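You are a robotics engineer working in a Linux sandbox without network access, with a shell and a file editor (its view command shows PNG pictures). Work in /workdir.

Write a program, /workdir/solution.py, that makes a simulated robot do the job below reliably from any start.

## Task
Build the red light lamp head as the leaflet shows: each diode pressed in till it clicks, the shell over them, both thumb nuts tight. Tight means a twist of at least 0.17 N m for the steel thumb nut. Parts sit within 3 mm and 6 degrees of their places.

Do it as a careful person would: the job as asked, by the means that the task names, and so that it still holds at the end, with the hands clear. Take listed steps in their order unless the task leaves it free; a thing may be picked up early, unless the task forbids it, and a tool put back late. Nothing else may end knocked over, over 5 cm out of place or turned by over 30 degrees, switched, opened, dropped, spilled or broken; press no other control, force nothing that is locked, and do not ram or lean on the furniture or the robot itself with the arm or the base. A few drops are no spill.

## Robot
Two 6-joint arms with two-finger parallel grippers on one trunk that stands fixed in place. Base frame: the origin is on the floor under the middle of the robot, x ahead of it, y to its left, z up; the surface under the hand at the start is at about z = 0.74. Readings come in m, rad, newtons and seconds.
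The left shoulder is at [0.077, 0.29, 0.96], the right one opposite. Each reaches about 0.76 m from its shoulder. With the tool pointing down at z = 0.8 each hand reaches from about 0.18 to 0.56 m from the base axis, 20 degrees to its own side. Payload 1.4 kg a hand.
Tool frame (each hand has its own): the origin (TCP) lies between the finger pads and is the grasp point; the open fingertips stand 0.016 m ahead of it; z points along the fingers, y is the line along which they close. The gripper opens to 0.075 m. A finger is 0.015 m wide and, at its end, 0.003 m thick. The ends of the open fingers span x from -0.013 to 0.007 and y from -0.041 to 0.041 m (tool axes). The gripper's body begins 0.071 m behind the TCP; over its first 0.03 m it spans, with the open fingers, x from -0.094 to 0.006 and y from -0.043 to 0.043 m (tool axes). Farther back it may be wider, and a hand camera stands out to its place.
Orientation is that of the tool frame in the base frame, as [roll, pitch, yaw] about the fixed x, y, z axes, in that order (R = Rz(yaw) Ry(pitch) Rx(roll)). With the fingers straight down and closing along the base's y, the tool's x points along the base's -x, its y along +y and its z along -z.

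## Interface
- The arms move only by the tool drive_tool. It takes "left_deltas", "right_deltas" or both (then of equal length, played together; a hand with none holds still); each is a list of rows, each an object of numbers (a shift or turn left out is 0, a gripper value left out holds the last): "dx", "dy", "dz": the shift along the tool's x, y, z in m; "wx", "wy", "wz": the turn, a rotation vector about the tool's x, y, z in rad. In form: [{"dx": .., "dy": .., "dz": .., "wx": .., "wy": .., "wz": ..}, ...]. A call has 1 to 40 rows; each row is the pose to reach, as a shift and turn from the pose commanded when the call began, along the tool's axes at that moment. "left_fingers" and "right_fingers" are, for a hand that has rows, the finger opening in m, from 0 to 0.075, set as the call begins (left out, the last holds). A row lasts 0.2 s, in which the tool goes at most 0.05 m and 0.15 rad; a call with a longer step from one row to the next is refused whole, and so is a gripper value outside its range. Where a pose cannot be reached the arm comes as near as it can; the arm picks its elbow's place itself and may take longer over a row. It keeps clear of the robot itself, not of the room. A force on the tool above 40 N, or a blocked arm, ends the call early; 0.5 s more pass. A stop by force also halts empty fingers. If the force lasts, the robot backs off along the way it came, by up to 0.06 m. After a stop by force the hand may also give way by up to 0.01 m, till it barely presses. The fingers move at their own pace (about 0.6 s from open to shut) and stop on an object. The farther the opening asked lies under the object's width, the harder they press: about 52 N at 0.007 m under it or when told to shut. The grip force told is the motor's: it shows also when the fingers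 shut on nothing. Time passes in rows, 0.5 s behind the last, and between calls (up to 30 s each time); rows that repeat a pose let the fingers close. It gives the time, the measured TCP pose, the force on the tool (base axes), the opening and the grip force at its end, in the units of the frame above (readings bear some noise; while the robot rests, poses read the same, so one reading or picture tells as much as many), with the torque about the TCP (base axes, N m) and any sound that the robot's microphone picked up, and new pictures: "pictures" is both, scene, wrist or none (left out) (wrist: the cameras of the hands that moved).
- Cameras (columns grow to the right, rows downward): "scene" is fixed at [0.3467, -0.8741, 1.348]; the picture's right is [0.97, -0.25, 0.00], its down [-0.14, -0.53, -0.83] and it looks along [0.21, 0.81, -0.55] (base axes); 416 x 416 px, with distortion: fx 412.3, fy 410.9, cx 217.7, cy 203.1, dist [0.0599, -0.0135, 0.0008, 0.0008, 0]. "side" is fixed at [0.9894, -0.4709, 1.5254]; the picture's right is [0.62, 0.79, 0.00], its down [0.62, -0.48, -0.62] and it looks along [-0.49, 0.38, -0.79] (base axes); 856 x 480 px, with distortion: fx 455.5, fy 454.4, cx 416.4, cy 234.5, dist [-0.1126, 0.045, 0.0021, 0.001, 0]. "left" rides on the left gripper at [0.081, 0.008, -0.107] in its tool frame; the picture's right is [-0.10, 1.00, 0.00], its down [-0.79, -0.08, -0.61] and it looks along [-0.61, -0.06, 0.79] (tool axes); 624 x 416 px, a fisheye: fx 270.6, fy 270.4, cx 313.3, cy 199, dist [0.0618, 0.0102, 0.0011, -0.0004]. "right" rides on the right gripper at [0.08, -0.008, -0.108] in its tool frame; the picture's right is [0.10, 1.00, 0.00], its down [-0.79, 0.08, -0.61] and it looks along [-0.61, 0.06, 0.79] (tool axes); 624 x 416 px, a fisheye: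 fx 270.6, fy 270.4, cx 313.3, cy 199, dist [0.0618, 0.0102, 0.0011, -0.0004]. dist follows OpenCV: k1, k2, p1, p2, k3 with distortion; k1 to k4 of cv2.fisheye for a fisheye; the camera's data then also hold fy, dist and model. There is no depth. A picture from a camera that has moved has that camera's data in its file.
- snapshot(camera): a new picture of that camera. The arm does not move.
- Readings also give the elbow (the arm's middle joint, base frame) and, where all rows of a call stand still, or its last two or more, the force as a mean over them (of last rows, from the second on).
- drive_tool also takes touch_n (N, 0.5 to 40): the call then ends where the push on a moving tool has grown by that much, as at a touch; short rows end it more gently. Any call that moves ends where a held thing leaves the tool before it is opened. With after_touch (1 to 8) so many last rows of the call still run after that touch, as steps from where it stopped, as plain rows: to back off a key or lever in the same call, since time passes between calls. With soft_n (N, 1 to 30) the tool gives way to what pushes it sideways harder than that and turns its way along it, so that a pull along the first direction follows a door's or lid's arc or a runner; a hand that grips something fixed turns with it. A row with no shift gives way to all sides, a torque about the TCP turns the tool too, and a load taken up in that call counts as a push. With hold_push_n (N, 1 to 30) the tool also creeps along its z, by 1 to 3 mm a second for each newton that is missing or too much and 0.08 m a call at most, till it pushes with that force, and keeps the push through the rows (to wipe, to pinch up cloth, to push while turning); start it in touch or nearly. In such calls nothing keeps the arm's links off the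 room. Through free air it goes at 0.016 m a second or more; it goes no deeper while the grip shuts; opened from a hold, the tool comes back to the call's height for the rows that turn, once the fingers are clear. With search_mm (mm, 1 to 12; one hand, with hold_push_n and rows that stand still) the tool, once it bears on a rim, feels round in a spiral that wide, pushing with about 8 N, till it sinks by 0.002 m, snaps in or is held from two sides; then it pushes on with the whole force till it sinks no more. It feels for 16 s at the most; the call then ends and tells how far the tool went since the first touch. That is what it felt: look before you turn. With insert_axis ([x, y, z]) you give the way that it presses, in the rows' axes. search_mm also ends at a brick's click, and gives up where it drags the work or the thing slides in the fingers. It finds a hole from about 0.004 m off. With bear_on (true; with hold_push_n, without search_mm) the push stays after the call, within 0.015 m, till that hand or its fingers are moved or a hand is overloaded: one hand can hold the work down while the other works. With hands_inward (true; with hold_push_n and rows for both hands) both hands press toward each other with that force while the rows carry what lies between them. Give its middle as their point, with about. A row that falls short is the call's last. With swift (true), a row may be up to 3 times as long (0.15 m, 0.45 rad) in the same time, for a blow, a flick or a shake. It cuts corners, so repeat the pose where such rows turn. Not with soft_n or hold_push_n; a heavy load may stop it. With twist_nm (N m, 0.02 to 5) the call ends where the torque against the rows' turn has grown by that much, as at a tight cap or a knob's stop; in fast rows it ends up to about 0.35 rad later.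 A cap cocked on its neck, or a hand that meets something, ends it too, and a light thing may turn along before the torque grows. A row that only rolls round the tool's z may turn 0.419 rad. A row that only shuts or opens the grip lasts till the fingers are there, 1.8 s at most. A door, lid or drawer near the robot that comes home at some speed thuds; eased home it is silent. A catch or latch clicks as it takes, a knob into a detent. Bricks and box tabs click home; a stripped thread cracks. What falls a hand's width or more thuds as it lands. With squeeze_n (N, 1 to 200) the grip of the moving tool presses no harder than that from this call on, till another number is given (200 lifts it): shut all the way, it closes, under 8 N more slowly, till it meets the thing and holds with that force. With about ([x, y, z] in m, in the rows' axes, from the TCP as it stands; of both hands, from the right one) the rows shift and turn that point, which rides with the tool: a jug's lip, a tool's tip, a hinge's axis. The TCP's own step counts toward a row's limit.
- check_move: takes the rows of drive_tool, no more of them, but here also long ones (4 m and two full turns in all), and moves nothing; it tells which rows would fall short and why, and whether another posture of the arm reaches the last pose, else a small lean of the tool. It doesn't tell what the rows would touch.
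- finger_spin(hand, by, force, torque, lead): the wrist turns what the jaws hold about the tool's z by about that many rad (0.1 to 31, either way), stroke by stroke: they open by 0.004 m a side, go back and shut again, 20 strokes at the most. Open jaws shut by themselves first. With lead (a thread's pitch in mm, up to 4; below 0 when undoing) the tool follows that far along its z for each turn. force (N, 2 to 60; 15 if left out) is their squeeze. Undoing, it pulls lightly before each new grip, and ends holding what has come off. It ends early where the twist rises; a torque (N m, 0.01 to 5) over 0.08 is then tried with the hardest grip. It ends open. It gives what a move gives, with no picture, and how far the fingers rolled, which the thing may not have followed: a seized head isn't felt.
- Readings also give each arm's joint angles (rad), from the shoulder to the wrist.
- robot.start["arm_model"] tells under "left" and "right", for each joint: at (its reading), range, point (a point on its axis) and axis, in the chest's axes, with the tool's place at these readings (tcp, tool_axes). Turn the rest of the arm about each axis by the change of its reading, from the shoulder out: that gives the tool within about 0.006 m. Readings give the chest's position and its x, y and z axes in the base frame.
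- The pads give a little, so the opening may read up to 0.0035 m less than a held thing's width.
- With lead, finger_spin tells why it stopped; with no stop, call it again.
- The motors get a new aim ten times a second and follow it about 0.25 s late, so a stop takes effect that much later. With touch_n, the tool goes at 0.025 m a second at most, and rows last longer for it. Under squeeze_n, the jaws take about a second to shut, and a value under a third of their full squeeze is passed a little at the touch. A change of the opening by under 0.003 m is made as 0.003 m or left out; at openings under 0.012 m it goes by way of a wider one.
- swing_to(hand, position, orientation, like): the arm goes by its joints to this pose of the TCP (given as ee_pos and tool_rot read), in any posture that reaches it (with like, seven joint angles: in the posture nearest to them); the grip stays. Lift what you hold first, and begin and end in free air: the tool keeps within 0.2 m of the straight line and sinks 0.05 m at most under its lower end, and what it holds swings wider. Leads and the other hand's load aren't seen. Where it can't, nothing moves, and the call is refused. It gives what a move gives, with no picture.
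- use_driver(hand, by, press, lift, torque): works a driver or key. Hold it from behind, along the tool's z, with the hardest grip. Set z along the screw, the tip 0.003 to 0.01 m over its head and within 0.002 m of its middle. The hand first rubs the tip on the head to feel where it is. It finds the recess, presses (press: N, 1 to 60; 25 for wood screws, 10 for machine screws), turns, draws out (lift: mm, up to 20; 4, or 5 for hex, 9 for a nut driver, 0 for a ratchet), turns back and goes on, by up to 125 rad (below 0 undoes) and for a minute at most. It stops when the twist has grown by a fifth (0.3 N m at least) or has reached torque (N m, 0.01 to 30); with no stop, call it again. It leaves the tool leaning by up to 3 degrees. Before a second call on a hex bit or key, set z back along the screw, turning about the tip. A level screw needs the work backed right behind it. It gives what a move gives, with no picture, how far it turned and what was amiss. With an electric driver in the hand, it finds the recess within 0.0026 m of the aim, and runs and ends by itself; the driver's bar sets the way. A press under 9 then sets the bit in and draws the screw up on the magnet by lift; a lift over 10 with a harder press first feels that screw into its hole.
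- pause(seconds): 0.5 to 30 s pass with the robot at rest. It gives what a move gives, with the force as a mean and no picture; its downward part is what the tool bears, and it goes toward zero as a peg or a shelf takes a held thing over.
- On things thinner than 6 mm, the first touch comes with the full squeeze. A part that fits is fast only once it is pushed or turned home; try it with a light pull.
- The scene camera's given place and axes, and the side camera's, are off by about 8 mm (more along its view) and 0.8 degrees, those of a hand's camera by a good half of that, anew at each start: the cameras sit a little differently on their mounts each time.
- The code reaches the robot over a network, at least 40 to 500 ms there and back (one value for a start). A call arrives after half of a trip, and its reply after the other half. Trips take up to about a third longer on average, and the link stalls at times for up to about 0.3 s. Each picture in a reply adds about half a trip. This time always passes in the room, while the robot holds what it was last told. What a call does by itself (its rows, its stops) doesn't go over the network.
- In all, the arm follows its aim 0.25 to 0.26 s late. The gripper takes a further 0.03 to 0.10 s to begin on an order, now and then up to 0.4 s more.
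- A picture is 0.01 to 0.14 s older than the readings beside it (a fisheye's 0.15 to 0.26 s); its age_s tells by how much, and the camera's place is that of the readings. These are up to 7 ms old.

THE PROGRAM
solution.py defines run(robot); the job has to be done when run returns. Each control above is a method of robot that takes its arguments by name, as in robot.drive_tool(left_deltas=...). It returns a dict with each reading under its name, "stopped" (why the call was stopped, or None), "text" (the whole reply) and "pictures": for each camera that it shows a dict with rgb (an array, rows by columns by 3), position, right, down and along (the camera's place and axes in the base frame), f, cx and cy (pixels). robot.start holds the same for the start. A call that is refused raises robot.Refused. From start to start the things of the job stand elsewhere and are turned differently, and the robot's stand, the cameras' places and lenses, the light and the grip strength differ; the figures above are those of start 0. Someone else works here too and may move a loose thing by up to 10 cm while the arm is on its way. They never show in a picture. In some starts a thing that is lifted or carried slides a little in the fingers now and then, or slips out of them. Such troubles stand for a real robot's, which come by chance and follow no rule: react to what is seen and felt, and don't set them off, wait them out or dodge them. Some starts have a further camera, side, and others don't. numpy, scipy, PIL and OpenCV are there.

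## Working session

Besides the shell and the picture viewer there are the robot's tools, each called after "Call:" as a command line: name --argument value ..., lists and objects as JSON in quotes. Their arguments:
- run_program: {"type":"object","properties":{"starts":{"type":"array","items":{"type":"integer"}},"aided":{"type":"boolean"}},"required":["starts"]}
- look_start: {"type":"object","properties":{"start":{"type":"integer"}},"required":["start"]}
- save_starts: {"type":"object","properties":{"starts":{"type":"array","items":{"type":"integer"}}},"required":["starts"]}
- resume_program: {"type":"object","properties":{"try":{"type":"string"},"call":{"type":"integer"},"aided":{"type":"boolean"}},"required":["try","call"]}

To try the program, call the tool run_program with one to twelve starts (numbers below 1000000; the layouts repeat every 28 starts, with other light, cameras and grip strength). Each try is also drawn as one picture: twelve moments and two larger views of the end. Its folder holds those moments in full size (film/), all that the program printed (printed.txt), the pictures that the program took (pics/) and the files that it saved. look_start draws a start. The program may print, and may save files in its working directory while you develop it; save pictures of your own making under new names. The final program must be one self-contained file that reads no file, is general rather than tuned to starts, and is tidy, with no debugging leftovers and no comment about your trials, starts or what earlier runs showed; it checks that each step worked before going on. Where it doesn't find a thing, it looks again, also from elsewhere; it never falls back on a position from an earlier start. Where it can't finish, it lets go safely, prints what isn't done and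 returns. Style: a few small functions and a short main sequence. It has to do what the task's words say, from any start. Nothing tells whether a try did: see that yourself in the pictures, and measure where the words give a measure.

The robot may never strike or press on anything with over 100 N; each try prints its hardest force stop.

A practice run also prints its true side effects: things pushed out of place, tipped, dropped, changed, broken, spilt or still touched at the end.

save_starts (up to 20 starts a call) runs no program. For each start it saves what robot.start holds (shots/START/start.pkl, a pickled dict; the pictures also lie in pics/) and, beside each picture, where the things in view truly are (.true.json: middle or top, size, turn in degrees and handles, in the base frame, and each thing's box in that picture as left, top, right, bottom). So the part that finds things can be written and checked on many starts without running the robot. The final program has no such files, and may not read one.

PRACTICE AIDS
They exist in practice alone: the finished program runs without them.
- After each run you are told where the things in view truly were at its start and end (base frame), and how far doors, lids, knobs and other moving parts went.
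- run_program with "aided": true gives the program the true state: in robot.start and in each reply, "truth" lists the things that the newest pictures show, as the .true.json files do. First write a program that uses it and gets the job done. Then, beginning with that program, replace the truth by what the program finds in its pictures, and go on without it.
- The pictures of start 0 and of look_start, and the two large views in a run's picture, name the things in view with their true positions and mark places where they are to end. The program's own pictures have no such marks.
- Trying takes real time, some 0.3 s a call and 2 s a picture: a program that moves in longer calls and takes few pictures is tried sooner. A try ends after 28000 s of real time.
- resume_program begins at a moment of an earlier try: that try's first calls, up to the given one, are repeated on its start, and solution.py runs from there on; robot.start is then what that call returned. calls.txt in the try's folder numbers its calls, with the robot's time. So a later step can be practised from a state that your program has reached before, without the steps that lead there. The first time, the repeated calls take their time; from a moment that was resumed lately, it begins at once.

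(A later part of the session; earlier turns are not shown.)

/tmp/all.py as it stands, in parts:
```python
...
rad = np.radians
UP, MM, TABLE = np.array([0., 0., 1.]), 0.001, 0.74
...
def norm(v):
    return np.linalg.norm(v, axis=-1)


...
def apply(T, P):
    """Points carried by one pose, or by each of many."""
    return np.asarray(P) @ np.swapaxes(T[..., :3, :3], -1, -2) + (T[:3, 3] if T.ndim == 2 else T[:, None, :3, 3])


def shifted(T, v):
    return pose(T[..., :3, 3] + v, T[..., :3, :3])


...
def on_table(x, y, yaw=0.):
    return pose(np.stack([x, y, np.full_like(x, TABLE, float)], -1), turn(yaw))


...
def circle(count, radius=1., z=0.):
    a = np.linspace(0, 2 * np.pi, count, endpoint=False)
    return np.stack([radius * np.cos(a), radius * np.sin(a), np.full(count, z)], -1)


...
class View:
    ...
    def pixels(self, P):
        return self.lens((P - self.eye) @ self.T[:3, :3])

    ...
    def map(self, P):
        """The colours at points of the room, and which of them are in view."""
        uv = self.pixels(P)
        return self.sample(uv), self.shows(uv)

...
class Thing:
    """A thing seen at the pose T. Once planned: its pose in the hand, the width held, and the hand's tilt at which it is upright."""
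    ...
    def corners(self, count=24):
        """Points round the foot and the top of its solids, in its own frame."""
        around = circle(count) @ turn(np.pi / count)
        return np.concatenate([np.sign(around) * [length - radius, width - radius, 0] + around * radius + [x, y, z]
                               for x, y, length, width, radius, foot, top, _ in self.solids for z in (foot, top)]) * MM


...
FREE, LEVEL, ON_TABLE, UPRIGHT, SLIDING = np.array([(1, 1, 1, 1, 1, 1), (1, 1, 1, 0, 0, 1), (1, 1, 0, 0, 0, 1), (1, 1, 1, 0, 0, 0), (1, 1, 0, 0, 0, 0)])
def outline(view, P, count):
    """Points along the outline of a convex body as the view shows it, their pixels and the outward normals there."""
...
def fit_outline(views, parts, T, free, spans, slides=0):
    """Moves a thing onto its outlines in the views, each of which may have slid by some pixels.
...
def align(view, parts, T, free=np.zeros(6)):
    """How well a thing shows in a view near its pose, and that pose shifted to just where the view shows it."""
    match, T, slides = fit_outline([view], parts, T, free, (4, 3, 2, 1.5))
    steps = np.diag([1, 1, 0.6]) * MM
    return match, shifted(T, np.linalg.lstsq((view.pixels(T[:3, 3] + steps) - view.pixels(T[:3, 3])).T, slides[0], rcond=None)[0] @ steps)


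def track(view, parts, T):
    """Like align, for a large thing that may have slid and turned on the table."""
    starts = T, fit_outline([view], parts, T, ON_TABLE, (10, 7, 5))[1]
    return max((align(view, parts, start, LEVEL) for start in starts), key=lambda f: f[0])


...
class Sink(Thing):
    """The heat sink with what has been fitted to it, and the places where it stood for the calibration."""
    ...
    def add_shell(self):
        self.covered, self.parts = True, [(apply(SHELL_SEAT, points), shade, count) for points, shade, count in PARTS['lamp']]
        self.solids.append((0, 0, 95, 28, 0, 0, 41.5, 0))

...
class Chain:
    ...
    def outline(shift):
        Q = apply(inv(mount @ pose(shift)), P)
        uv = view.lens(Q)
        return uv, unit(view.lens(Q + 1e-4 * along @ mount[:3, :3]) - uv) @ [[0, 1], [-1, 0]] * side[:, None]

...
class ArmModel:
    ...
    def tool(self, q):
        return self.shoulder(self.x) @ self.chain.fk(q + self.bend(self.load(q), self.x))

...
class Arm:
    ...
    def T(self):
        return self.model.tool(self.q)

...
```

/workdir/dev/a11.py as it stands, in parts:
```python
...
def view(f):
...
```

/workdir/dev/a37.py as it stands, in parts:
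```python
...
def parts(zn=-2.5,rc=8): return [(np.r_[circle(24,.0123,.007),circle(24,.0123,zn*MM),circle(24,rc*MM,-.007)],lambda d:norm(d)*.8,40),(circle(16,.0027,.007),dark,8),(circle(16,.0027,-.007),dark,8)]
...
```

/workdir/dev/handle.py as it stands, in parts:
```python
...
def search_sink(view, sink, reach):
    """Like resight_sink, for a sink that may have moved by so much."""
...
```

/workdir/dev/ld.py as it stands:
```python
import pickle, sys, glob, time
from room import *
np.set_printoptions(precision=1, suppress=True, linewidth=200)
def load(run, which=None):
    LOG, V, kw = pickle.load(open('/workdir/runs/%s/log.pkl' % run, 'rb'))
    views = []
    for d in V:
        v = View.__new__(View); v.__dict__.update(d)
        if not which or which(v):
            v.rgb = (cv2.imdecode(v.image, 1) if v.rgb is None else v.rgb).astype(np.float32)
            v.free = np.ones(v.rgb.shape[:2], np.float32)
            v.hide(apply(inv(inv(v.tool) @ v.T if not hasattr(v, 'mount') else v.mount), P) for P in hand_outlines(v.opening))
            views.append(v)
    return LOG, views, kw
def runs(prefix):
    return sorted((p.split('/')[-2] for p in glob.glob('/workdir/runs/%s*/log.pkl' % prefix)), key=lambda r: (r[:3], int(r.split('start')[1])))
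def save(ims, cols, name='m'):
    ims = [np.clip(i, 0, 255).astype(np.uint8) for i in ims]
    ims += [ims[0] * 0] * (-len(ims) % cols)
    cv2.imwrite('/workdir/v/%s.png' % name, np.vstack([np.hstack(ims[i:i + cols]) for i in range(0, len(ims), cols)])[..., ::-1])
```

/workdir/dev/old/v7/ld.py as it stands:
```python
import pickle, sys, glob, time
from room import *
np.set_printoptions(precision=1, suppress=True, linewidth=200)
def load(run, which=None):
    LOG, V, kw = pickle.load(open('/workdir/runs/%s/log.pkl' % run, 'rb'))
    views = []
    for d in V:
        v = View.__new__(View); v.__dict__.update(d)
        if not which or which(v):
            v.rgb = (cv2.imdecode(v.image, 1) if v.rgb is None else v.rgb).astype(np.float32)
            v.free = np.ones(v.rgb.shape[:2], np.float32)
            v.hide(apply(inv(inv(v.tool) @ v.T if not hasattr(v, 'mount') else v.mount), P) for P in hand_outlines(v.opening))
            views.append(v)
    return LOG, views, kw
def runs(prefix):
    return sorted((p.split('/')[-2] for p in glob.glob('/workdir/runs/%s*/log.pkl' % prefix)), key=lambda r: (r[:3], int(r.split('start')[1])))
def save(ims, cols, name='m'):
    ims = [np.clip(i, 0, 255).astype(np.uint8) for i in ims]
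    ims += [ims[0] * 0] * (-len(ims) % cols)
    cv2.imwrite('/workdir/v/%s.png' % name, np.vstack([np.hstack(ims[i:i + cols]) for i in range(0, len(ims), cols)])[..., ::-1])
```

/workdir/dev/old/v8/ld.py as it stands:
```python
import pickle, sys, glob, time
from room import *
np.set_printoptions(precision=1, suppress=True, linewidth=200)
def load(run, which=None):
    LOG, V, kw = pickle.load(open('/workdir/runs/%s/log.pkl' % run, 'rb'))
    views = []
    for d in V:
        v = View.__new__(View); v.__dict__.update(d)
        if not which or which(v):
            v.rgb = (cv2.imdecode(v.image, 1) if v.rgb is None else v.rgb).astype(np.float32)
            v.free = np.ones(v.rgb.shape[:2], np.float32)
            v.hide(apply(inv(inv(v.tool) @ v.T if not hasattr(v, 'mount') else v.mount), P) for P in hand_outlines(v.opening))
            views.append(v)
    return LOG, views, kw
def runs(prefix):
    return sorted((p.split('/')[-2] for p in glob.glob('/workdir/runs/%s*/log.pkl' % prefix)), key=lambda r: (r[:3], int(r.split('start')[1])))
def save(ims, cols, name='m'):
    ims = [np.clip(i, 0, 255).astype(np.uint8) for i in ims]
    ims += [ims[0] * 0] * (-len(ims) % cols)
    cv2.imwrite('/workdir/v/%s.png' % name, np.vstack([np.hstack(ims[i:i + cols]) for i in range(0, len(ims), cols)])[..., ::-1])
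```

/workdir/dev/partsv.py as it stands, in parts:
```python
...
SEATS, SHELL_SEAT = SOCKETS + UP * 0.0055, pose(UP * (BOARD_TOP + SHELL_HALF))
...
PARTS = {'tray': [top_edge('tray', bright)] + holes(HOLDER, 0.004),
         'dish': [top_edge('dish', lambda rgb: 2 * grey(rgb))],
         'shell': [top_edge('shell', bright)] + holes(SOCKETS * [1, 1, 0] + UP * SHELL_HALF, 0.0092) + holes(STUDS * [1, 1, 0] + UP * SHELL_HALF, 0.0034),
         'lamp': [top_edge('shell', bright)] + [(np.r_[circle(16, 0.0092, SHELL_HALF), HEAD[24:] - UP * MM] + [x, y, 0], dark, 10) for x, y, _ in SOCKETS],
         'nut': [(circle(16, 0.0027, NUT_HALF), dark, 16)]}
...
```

View /workdir/v/m.png

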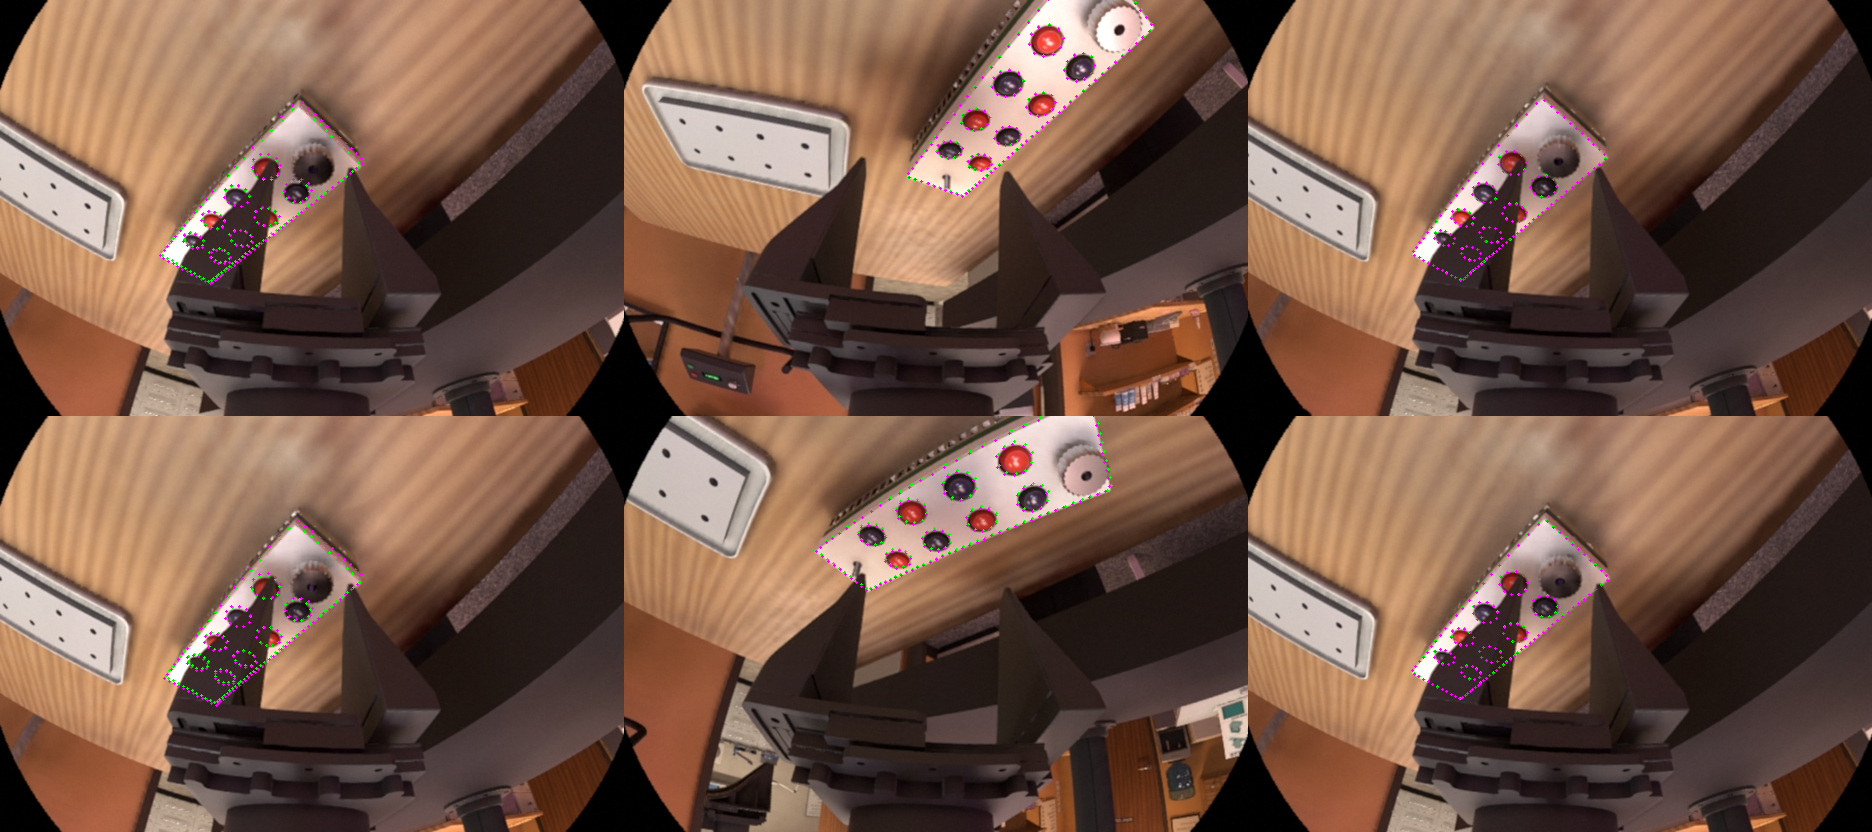

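```bash
cd /workdir/dev && cat > a39.py <<'E'
from ld import *
import builtins; builtins.say=lambda *a:0
from handle import *
import handle
def track2(view, parts, T):
    starts = T, fit_outline([view], parts, T, ON_TABLE, (10, 7, 5))[1], fit_outline([view], parts[1:] or parts, T, ON_TABLE, (6, 4, 3))[1]
    return max((align(view, parts, start, LEVEL) for start in starts), key=lambda f: f[0])
def track3(view, parts, T):
    starts = [T] + [fit_outline([view], p, T, ON_TABLE, (10, 7, 5))[1] for p in (parts, parts[1:] or parts)]
    return max((align(view, parts, start, LEVEL) for start in starts), key=lambda f: f[0])
from multiprocessing import Pool
def job(r):
    LOG,V,kw=load(r,lambda v:v.tag.startswith('nut'))
    if 'shell' not in kw['kept']: return r,None
    sink=Sink(); sink.T=np.array(kw['kept']['shell']['sink']); sink.filled=list(range(8)); sink.add_shell()
    out=[]
    for v in V:
        if abs(v.opening-.0386)>.002 or v.tool[2,3]>.83 or v.tool[2,2]>-.99 or v.tool[2,3]<.81: 
            if v.opening>.07: search_sink(v,sink,.12)
            continue
        a=[f(v,sink.parts,sink.T) for f in (track,track2,track3)]
        out.append([x[0] for x in a]+[norm(a[0][1][:3,3]-a[1][1][:3,3])*1e3,norm(a[2][1][:3,3]-a[1][1][:3,3])*1e3])
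        handle.track=track2; search_sink(v,sink,.12)
    return r,np.array(out)
np.set_printoptions(precision=2)
for r,o in Pool(6).imap(job,runs('035')+runs('036')):
    if o is not None and len(o): print(r,len(o),'mean',o.mean(0),'min',np.sort(o[:,:3],0)[:3].T.ravel(),'max',o[:,3:].max(0))
E
nproc; time python3 a39.py
```

```text
2
035_start28 26 mean [0.71 0.71 0.71 0.01 0.  ] min [0.5  0.69 0.69 0.5  0.69 0.7  0.5  0.69 0.7 ] max [0.09 0.01]
035_start31 37 mean [0.83 0.83 0.83 0.   0.  ] min [0.73 0.77 0.78 0.73 0.77 0.78 0.73 0.77 0.78] max [0. 0.]
035_start34 26 mean [0.56 0.56 0.57 0.01 0.16] min [0.14 0.5  0.51 0.14 0.51 0.51 0.17 0.51 0.51] max [0.09 4.16]
035_start35 40 mean [0.66 0.66 0.66 0.   0.  ] min [0.6  0.61 0.61 0.6  0.61 0.61 0.6  0.61 0.61] max [0.01 0.01]
035_start36 29 mean [0.64 0.66 0.66 0.57 0.01] min [0.53 0.53 0.53 0.55 0.59 0.59 0.55 0.59 0.59] max [3.73 0.12]
035_start47 45 mean [0.67 0.67 0.67 0.09 0.  ] min [0.14 0.65 0.65 0.14 0.65 0.65 0.14 0.65 0.65] max [3.61 0.04]
036_start37 36 mean [0.54 0.56 0.56 0.99 0.29] min [0.37 0.4  0.41 0.42 0.43 0.44 0.41 0.43 0.44] max [8.78 5.85]
036_start38 26 mean [0.72 0.73 0.73 0.23 0.  ] min [0.47 0.67 0.68 0.67 0.68 0.69 0.67 0.68 0.69] max [4.96 0.  ]
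036_start39 25 mean [0.69 0.69 0.69 0.01 0.01] min [0.61 0.61 0.62 0.61 0.62 0.62 0.61 0.62 0.62] max [0.11 0.14]
036_start40 25 mean [0.6  0.6  0.6  0.05 0.05] min [0.12 0.51 0.58 0.12 0.51 0.58 0.16 0.51 0.58] max [1.23 1.32]
036_start41 27 mean [0.72 0.73 0.73 0.17 0.  ] min [0.57 0.63 0.68 0.63 0.69 0.69 0.63 0.69 0.69] max [3.   0.02]
036_start42 26 mean [0.68 0.68 0.68 0.   0.  ] min [0.59 0.61 0.64 0.59 0.61 0.64 0.59 0.61 0.64] max [0.01 0.01]
036_start43 26 mean [0.78 0.78 0.78 0.   0.  ] min [0.71 0.71 0.72 0.71 0.71 0.72 0.71 0.71 0.72] max [0.01 0.01]
036_start52 25 mean [0.6  0.6  0.6  0.03 0.  ] min [0.42 0.54 0.56 0.42 0.54 0.56 0.42 0.54 0.56] max [0.41 0.01]
036_start56 13 mean [0.74 0.74 0.74 0.   0.  ] min [0.7  0.71 0.71 0.7  0.71 0.71 0.7  0.71 0.71] max [0.01 0.02]
real	2m17.543s
user	3m34.391s
sys	0m4.081s
```

```bash
cd /workdir/dev && cat > a40.py <<'E'
from ld import *
from partsv import *
import builtins; builtins.say=lambda *a:0
LOG,V,kw=load('036_start37',lambda v:1145<v.clock<1460 and v.opening<.05)
S=on_table(.2809,-.0355,rad(79.5))
parts=[(apply(SHELL_SEAT,p),s,c) for p,s,c in PARTS['lamp']]
ims=[]
for v in V:
    m,T=track(v,parts,S)
    a=fit_outline([v],parts[1:],S,ON_TABLE,(6,4,3)); b=align(v,parts,a[1],LEVEL); c=align(v,parts,a[1],FREE); d=align(v,parts,S,FREE)
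    e=max((align(v,parts,shifted(S,np.random.randn(3)*.002),LEVEL) for _ in range(30)),key=lambda f:f[0])
    f=lambda x:'%.2f %s'%(x[0],(x[1][:3,3]-S[:3,3])*1e3)
    print(v.n,'%.0f'%v.clock,f((m,T)),'|',f(a),f(b),'| free',f(c),c[1][:2,2]*57,f(d),'| best',f(e))
    if v.n in (141,143,144,146):
        im=cv2.resize(v.rgb.astype(np.uint8)[80:320,140:400],None,fx=3,fy=3,interpolation=cv2.INTER_CUBIC)
        for p,s,c in parts:
            for TT,col in ((S,(0,255,0)),):
                for u in ((outline(v,apply(TT,p),c)[1]-[140,80]+.5)*3).astype(int): cv2.circle(im,tuple(map(int,u)),1,col,-1)
        ims.append(im)
save(ims,2)
E
python3 a40.py
```

```text
141 1158 0.40 [ 0.6 -4.1  4.5] | 0.20 [-0.9  1.2  0. ] 0.50 [-0.1  0.6  0.8] | free 0.43 [-0.4  0.4  1.6] [ 0.7 -0.3] 0.41 [-0.3 -3.5  4.2] | best 0.54 [-0.3  0.9  0.1]
143 1166 0.59 [0.  0.  0.3] | 0.29 [-0.7  0.5  0. ] 0.58 [0.  0.  0.3] | free 0.60 [ 0.4 -0.1  0.4] [-0.5  0. ] 0.60 [ 0.4 -0.1  0.4] | best 0.59 [0.  0.  0.3]
144 1189 0.44 [ 0.7 -4.5  5.2] | 0.15 [0.2 0.8 0. ] 0.50 [-0.2  0.5  0.9] | free 0.44 [ 0.1 -1.4  2.7] [0.1 0.8] 0.42 [ 2.9 -4.9  5.8] | best 0.51 [-0.2  0.5  1. ]
146 1197 0.55 [-0.2  0.2  0.1] | 0.24 [-0.7  0.7  0. ] 0.55 [-0.2  0.2  0.1] | free 0.57 [-0.1  0.5  0.1] [-0.1 -0.3] 0.55 [0.  0.3 0.2] | best 0.56 [-0.2  0.2  0.1]
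147 1220 0.44 [ 1.4 -4.7  4.6] | 0.15 [0.3 0.6 0. ] 0.43 [ 1.2 -0.9  2.7] | free 0.48 [ 0.8 -2.   2.8] [0.7 0.8] 0.48 [ 1.4 -2.5  3.3] | best 0.57 [0.5 0.2 0.4]
149 1228 0.57 [-0.5  0.4  0.3] | 0.23 [-1.2  1.1  0. ] 0.58 [-0.5  0.5  0.3] | free 0.59 [-0.   0.3  0.5] [-0.6  0. ] 0.58 [0.2 0.  0.7] | best 0.59 [-0.5  0.5  0.2]
150 1250 0.47 [ 0.5 -4.2  4.5] | 0.17 [-1.   1.4  0. ] 0.43 [ 0.4 -0.7  3.3] | free 0.48 [ 0.4 -1.7  3.1] [-0.1  1. ] 0.48 [ 2.6 -4.4  5.3] | best 0.57 [-0.4  0.8  0.5]
152 1258 0.57 [-0.2  0.2  0. ] | 0.28 [-0.8  0.6  0. ] 0.57 [-0.2  0.2 -0. ] | free 0.58 [0.2 0.2 0.2] [-0.5 -0.1] 0.58 [0.3 0.1 0.2] | best 0.57 [-0.2  0.2  0. ]
153 1281 0.49 [ 1.1 -4.6  4.3] | 0.21 [-0.2  0.8  0. ] 0.48 [ 1.2 -1.1  3.2] | free 0.53 [-1.4 -1.7  0.5] [2.9 1.2] 0.51 [ 0.9 -2.1  2.8] | best 0.56 [0.4 0.1 0.6]
154 1303 0.38 [ 0.3 -3.9  3.6] | 0.18 [-0.7  1.3  0. ] 0.52 [-0.1  0.6  0.3] | free 0.52 [-0.6  1.7 -0.1] [ 0.5 -0.8] 0.41 [-0.8 -3.5  4.1] | best 0.52 [-0.1  0.6  0.3]
156 1311 0.56 [-0.4  0.5  0.4] | 0.22 [-0.9  1.1  0. ] 0.56 [-0.4  0.6  0.4] | free 0.56 [-0.4  1.   0.4] [ 0.1 -0.4] 0.56 [-0.3  0.8  0.5] | best 0.56 [-0.4  0.6  0.3]
157 1334 0.44 [ 0.5 -4.5  5.3] | 0.15 [0.2 0.6 0. ] 0.41 [-0.2 -0.3  2.5] | free 0.44 [ 0.2 -1.8  3.1] [-0.3  1. ] 0.45 [ 0.9 -2.7  4. ] | best 0.49 [-0.6  0.7  0.6]
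159 1342 0.45 [ 0.5 -1.3  2.5] | 0.27 [-0.8  0.5  0. ] 0.44 [ 0.4 -0.9  2. ] | free 0.49 [ 0.3 -1.9  2.4] [0.3 0.7] 0.49 [ 0.6 -2.1  2.7] | best 0.59 [-0.1 -0.1  0.4]
160 1364 0.47 [ 1.4 -5.7  5.6] | 0.16 [ 1.  -0.5  0. ] 0.39 [ 0.5 -1.3  2.2] | free 0.42 [-0.5 -2.9  1.9] [1.4 1.3] 0.43 [ 0.6 -2.7  3.1] | best 0.48 [ 1.3 -5.7  5.6]
162 1374 0.47 [ 0.  -0.7  2. ] | 0.18 [-0.9  0.7  0. ] 0.58 [-0.5  0.1  0.4] | free 0.59 [-0.3  0.3  0.6] [-0.3 -0.3] 0.49 [-0.1 -2.1  2.7] | best 0.58 [-0.5  0.1  0.4]
163 1397 0.43 [ 0.2 -0.7  3.3] | 0.16 [-0.5  1.1  0. ] 0.51 [-0.4  0.4  1. ] | free 0.43 [-1.6 -1.2  1.3] [1.8 1.1] 0.45 [ 0.5 -2.1  3.4] | best 0.57 [-0.6  0.7  0.5]
165 1405 0.46 [ 0.6 -4.4  4. ] | 0.23 [-0.7  0.8  0. ] 0.54 [-0.1  0.2  0.5] | free 0.48 [-0.3  0.1  0.9] [ 0.6 -0.2] 0.45 [ 0.4 -1.7  2.7] | best 0.54 [-0.1  0.2  0.5]
166 1426 0.44 [ 1.  -4.8  5.6] | 0.16 [0.3 0.7 0. ] 0.48 [-0.2  0.4  1. ] | free 0.46 [-0.2  0.5  1.2] [-0.  -0.2] 0.44 [ 0.5 -2.8  3.3] | best 0.49 [-0.3  0.5  0.8]
168 1434 0.45 [-0.  -0.7  2.4] | 0.21 [-1.3  1.2  0. ] 0.54 [-0.6  0.6  0.3] | free 0.53 [-0.2  0.6  0.6] [-0.4 -0.1] 0.46 [ 0.5 -2.   3. ] | best 0.56 [-0.6  0.7  0.2]
169 1448 0.47 [ 0.8 -4.6  4.3] | 0.23 [-0.6  0.8  0. ] 0.42 [ 0.5 -0.6  2.1] | free 0.47 [ 0.1 -2.   2.3] [0.8 1. ] 0.47 [ 0.3 -2.1  2.4] | best 0.57 [-0.1  0.4  0.1]
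171 1457 0.56 [0.1 0.  0.1] | 0.21 [-0.2  0.4  0. ] 0.55 [0.1 0.  0.1] | free 0.57 [0.1 0.5 0.1] [-0.  -0.4] 0.56 [0.2 0.2 0.3] | best 0.56 [0.1 0.  0.1]
```

View /workdir/v/m.png

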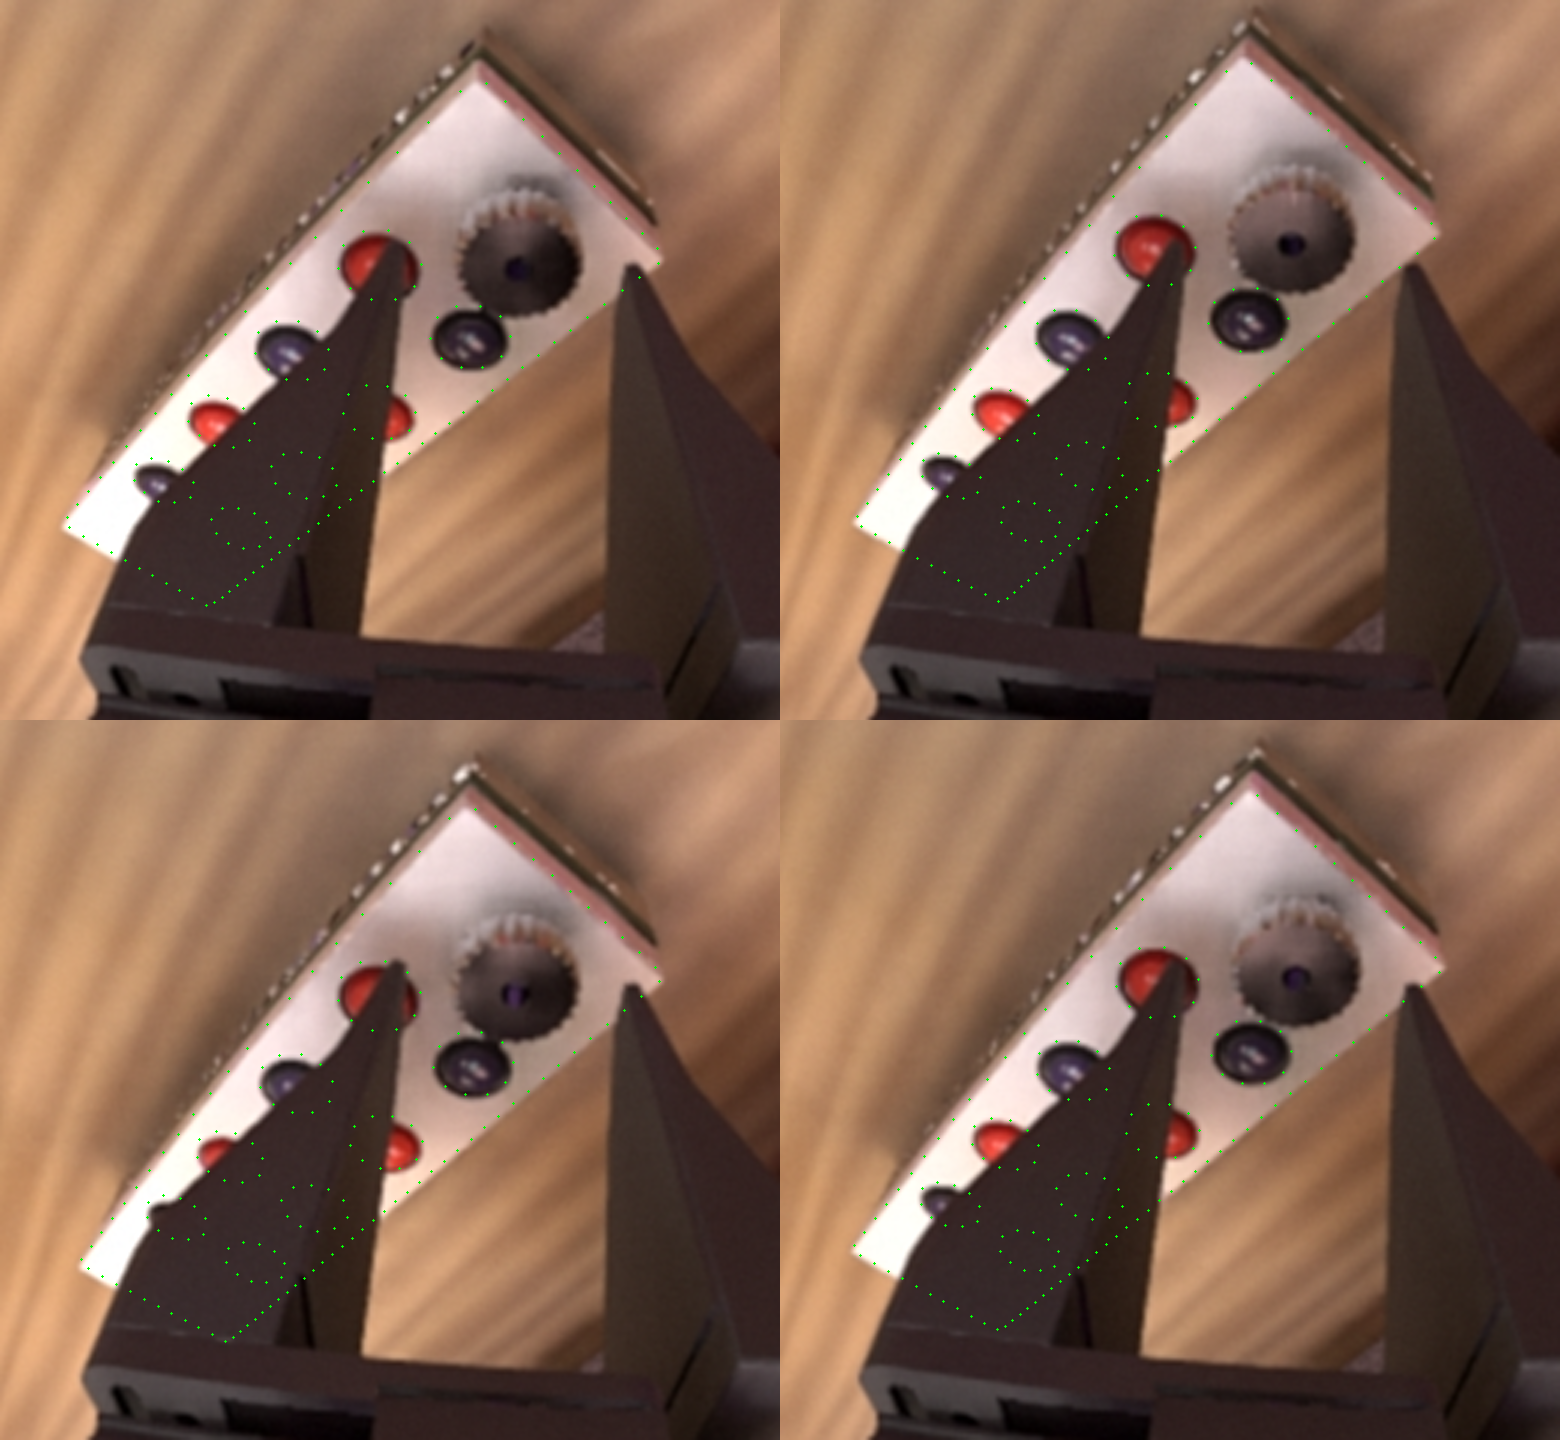

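```bash
cd /workdir/dev && cat > a41.py <<'E'
from ld import *
from partsv import *
import builtins; builtins.say=lambda *a:0
LOG,V,kw=load('036_start37',lambda v:1145<v.clock<1460 and v.opening<.05)
S=on_table(.2809,-.0355,rad(79.5))
parts=[(apply(SHELL_SEAT,p),s,c) for p,s,c in PARTS['lamp']]
hull=apply(SHELL_SEAT,Thing('shell',None).corners())
A=[(parts[0][0],bright,40),(hull,bright,40)]+parts[1:]
B=[(hull,bright,80)]+parts[1:]
C=[(parts[0][0],bright,40),(hull,bright,40)]+[(p,s,16) for p,s,c in parts[1:]]
def align2(view, parts, T, free, spans):
    match, T, slides = fit_outline([view], parts, T, free, spans)
    steps = np.diag([1, 1, 0.6]) * MM
    return match, shifted(T, np.linalg.lstsq((view.pixels(T[:3, 3] + steps) - view.pixels(T[:3, 3])).T, slides[0], rcond=None)[0] @ steps)
def track2(view,parts,T):
    near=fit_outline([view], parts[1:] or parts, T, ON_TABLE, (6,4,3))[1]
    return max([track(view,parts,T),align2(view,parts,near,LEVEL,(2,1.5,1.5,1.5))],key=lambda f:f[0])
f=lambda x:'%.2f %s'%(x[0],(x[1][:3,3]-S[:3,3])*1e3)
for v in V:
    print(v.n,f(track(v,A,S)),'|',f(track(v,B,S)),'|',f(track(v,C,S)),'|',f(track2(v,parts,S)))
E
python3 a41.py
```

```text
141 0.53 [-0.6  0.9 -0. ] | 0.54 [-1.3  1.2 -0.3] | 0.53 [-0.7  1.  -0. ] | 0.54 [-0.3  0.9  0.1]
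143 0.61 [-0.4  0.4 -0.3] | 0.67 [-0.9  0.6 -0.6] | 0.62 [-0.4  0.5 -0.3] | 0.59 [0.  0.  0.3]
144 0.48 [-0.8  0.9  0.3] | 0.60 [-1.1  1.1 -0.3] | 0.52 [-0.8  1.   0.2] | 0.51 [-0.2  0.5  0.9]
146 0.59 [-0.5  0.4 -0.1] | 0.61 [-1.   0.7 -0.6] | 0.58 [-0.5  0.4 -0.1] | 0.56 [-0.2  0.2  0.1]
147 0.57 [0.2 0.4 0.3] | 0.60 [-0.4  0.7 -0.2] | 0.58 [0.2 0.4 0.2] | 0.54 [0.5 0.2 0.4]
149 0.59 [-1.   0.8 -0.1] | 0.67 [-1.4  1.  -0.4] | 0.59 [-1.   0.8 -0.2] | 0.58 [-0.5  0.5  0.2]
150 0.56 [-0.8  1.1  0.1] | 0.64 [-1.3  1.3 -0.5] | 0.58 [-0.8  1.2  0.1] | 0.56 [-0.4  0.8  0.5]
152 0.59 [-0.7  0.4 -0.3] | 0.66 [-1.   0.5 -0.4] | 0.60 [-0.6  0.5 -0.3] | 0.57 [-0.2  0.2  0. ]
153 0.59 [-0.1  0.6  0.1] | 0.64 [-0.6  0.8 -0.5] | 0.59 [-0.1  0.7 -0. ] | 0.57 [0.3 0.2 0.4]
154 0.60 [-0.4  0.7  0.2] | 0.66 [-0.5  0.8  0.2] | 0.61 [-0.4  0.8  0.3] | 0.52 [-0.1  0.6  0.3]
156 0.55 [-0.8  0.9 -0.1] | 0.64 [-1.3  1.1 -0.4] | 0.56 [-0.9  1.  -0.2] | 0.56 [-0.4  0.6  0.3]
157 0.49 [-1.1  0.9  0.3] | 0.56 [-1.4  1.1 -0.2] | 0.53 [-1.   0.9  0.3] | 0.48 [-0.6  0.7  0.6]
159 0.57 [-0.6  0.3 -0. ] | 0.65 [-0.9  0.4 -0.3] | 0.59 [-0.6  0.3 -0. ] | 0.58 [-0.1 -0.   0.3]
160 0.53 [-0.2 -0.2  0.3] | 0.57 [-0.7  0.  -0.3] | 0.53 [-0.2 -0.1  0.3] | 0.47 [ 1.4 -5.7  5.6]
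162 0.58 [-0.8  0.4  0.1] | 0.63 [-1.3  0.6 -0.3] | 0.58 [-0.8  0.4  0.1] | 0.58 [-0.5  0.1  0.4]
163 0.53 [-1.   0.9  0.3] | 0.59 [-1.3  1.  -0.2] | 0.56 [-0.9  1.   0.2] | 0.53 [-0.5  0.7  0.6]
165 0.57 [-0.5  0.7 -0.2] | 0.62 [-1.   0.8 -0.5] | 0.59 [-0.5  0.7 -0.2] | 0.54 [-0.1  0.4  0.2]
166 0.51 [-0.7  0.8  0.4] | 0.60 [-1.  1.  0.] | 0.51 [-0.6  0.9  0.4] | 0.48 [-0.3  0.6  0.7]
168 0.55 [-1.1  1.  -0.1] | 0.65 [-1.5  1.2 -0.5] | 0.56 [-1.1  1.  -0.1] | 0.56 [-0.6  0.7  0.2]
169 0.59 [-0.5  0.6 -0.1] | 0.63 [-1.   0.9 -0.6] | 0.61 [-0.5  0.6 -0.1] | 0.57 [-0.2  0.5  0.1]
171 0.55 [-0.3  0.3 -0.3] | 0.58 [-0.9  0.7 -0.9] | 0.57 [-0.3  0.4 -0.3] | 0.56 [0.1 0.1 0. ]
```

```bash
cd /workdir/dev && cat > a39.py <<'E'
from ld import *
import builtins; builtins.say=lambda *a:0
from handle import *
from multiprocessing import Pool
parts=[(apply(SHELL_SEAT,p),s,c) for p,s,c in PARTS['lamp']]
hull=apply(SHELL_SEAT,Thing('shell',None).corners())
A=[(parts[0][0],bright,40),(hull,bright,40)]+parts[1:]
B=[(hull,bright,80)]+parts[1:]
C=[(parts[0][0],bright,40),(hull,bright,40)]+[(p,s,16) for p,s,c in parts[1:]]
def job(r):
    LOG,V,kw=load(r,lambda v:v.tag.startswith('nut'))
    if 'shell' not in kw['kept']: return r,None
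    sink=Sink(); sink.T=np.array(kw['kept']['shell']['sink']); sink.filled=list(range(8)); sink.add_shell(); sink.parts=C
    out=[]
    for v in V:
        if abs(v.opening-.0386)>.002 or v.tool[2,3]>.83 or v.tool[2,2]>-.99 or v.tool[2,3]<.81: 
            if v.opening>.07: search_sink(v,sink,.12)
            continue
        if search_sink(v,sink,.12) is None: print(r,v.n,'none'); continue
        S=shifted(sink.T,np.r_[np.random.randn(2)*.0015,0])
        a=[track(v,p,S) for p in (parts,B,C)]
        out.append([x[0] for x in a]+[abs(x[1][2,3]-TABLE)*1e3 for x in a])
    return r,np.array(out)
np.set_printoptions(precision=2)
for r,o in Pool(2).imap(job,runs('034')+runs('035')+runs('036')):
    if o is not None and len(o): print(r,len(o),'mean',o.mean(0),'min',o[:,:3].min(0),'max',o[:,3:].max(0))
E
time python3 a39.py
```

```text
034_start4 26 mean [0.66 0.73 0.71 0.71 0.56 0.63] min [0.52 0.57 0.6 ] max [1.11 1.27 1.26]
034_start5 25 mean [0.67 0.75 0.74 0.54 0.42 0.38] min [0.43 0.57 0.6 ] max [2.55 1.02 1.03]
034_start14 26 mean [0.75 0.83 0.83 0.43 0.77 0.65] min [0.62 0.77 0.73] max [0.99 1.3  1.15]
034_start23 26 mean [0.75 0.77 0.81 0.3  0.27 0.26] min [0.63 0.51 0.67] max [1.   0.83 0.83]
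035_start28 26 mean [0.71 0.81 0.8  0.65 0.51 0.46] min [0.5  0.65 0.65] max [3.21 1.19 1.03]
035_start31 37 mean [0.83 0.84 0.87 0.52 0.51 0.49] min [0.73 0.78 0.79] max [1.12 1.12 1.03]
035_start34 26 mean [0.57 0.69 0.67 0.81 0.36 0.44] min [0.37 0.59 0.58] max [1.45 0.73 0.75]
035_start35 40 mean [0.66 0.68 0.73 0.7  0.87 0.73] min [0.5  0.52 0.66] max [1.16 1.51 1.27]
035_start36 29 mean [0.65 0.78 0.76 0.73 0.32 0.29] min [0.52 0.73 0.71] max [3.05 1.15 1.06]
035_start47 45 mean [0.69 0.67 0.74 0.82 1.08 0.94] min [0.64 0.56 0.71] max [1.6  1.82 1.58]
036_start37 36 mean [0.55 0.67 0.63 1.88 0.4  0.33] min [0.37 0.54 0.51] max [6.24 0.79 0.84]
036_start38 26 mean [0.72 0.82 0.81 0.44 0.5  0.44] min [0.52 0.76 0.76] max [2.94 1.23 1.17]
036_start39 25 mean [0.68 0.78 0.77 0.76 0.34 0.38] min [0.49 0.72 0.71] max [2.39 0.72 0.78]
036_start40 25 mean [0.62 0.72 0.7  0.63 0.29 0.38] min [0.5  0.63 0.6 ] max [1.92 0.96 1.34]
036_start41 27 mean [0.71 0.81 0.8  0.8  0.62 0.49] min [0.49 0.77 0.72] max [3.3  1.52 1.16]
036_start42 26 mean [0.68 0.76 0.75 0.44 0.93 0.72] min [0.59 0.62 0.65] max [1.16 1.64 1.48]
036_start43 26 mean [0.78 0.81 0.82 0.36 0.4  0.38] min [0.71 0.71 0.7 ] max [1.06 1.13 1.09]
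036_start52 25 mean [0.6  0.71 0.67 0.86 0.45 0.47] min [0.42 0.57 0.53] max [3.17 1.43 1.39]
036_start56 13 mean [0.74 0.82 0.81 0.54 0.34 0.39] min [0.71 0.8  0.78] max [0.96 0.66 0.75]
real	2m9.173s
user	3m1.737s
sys	0m4.401s
```

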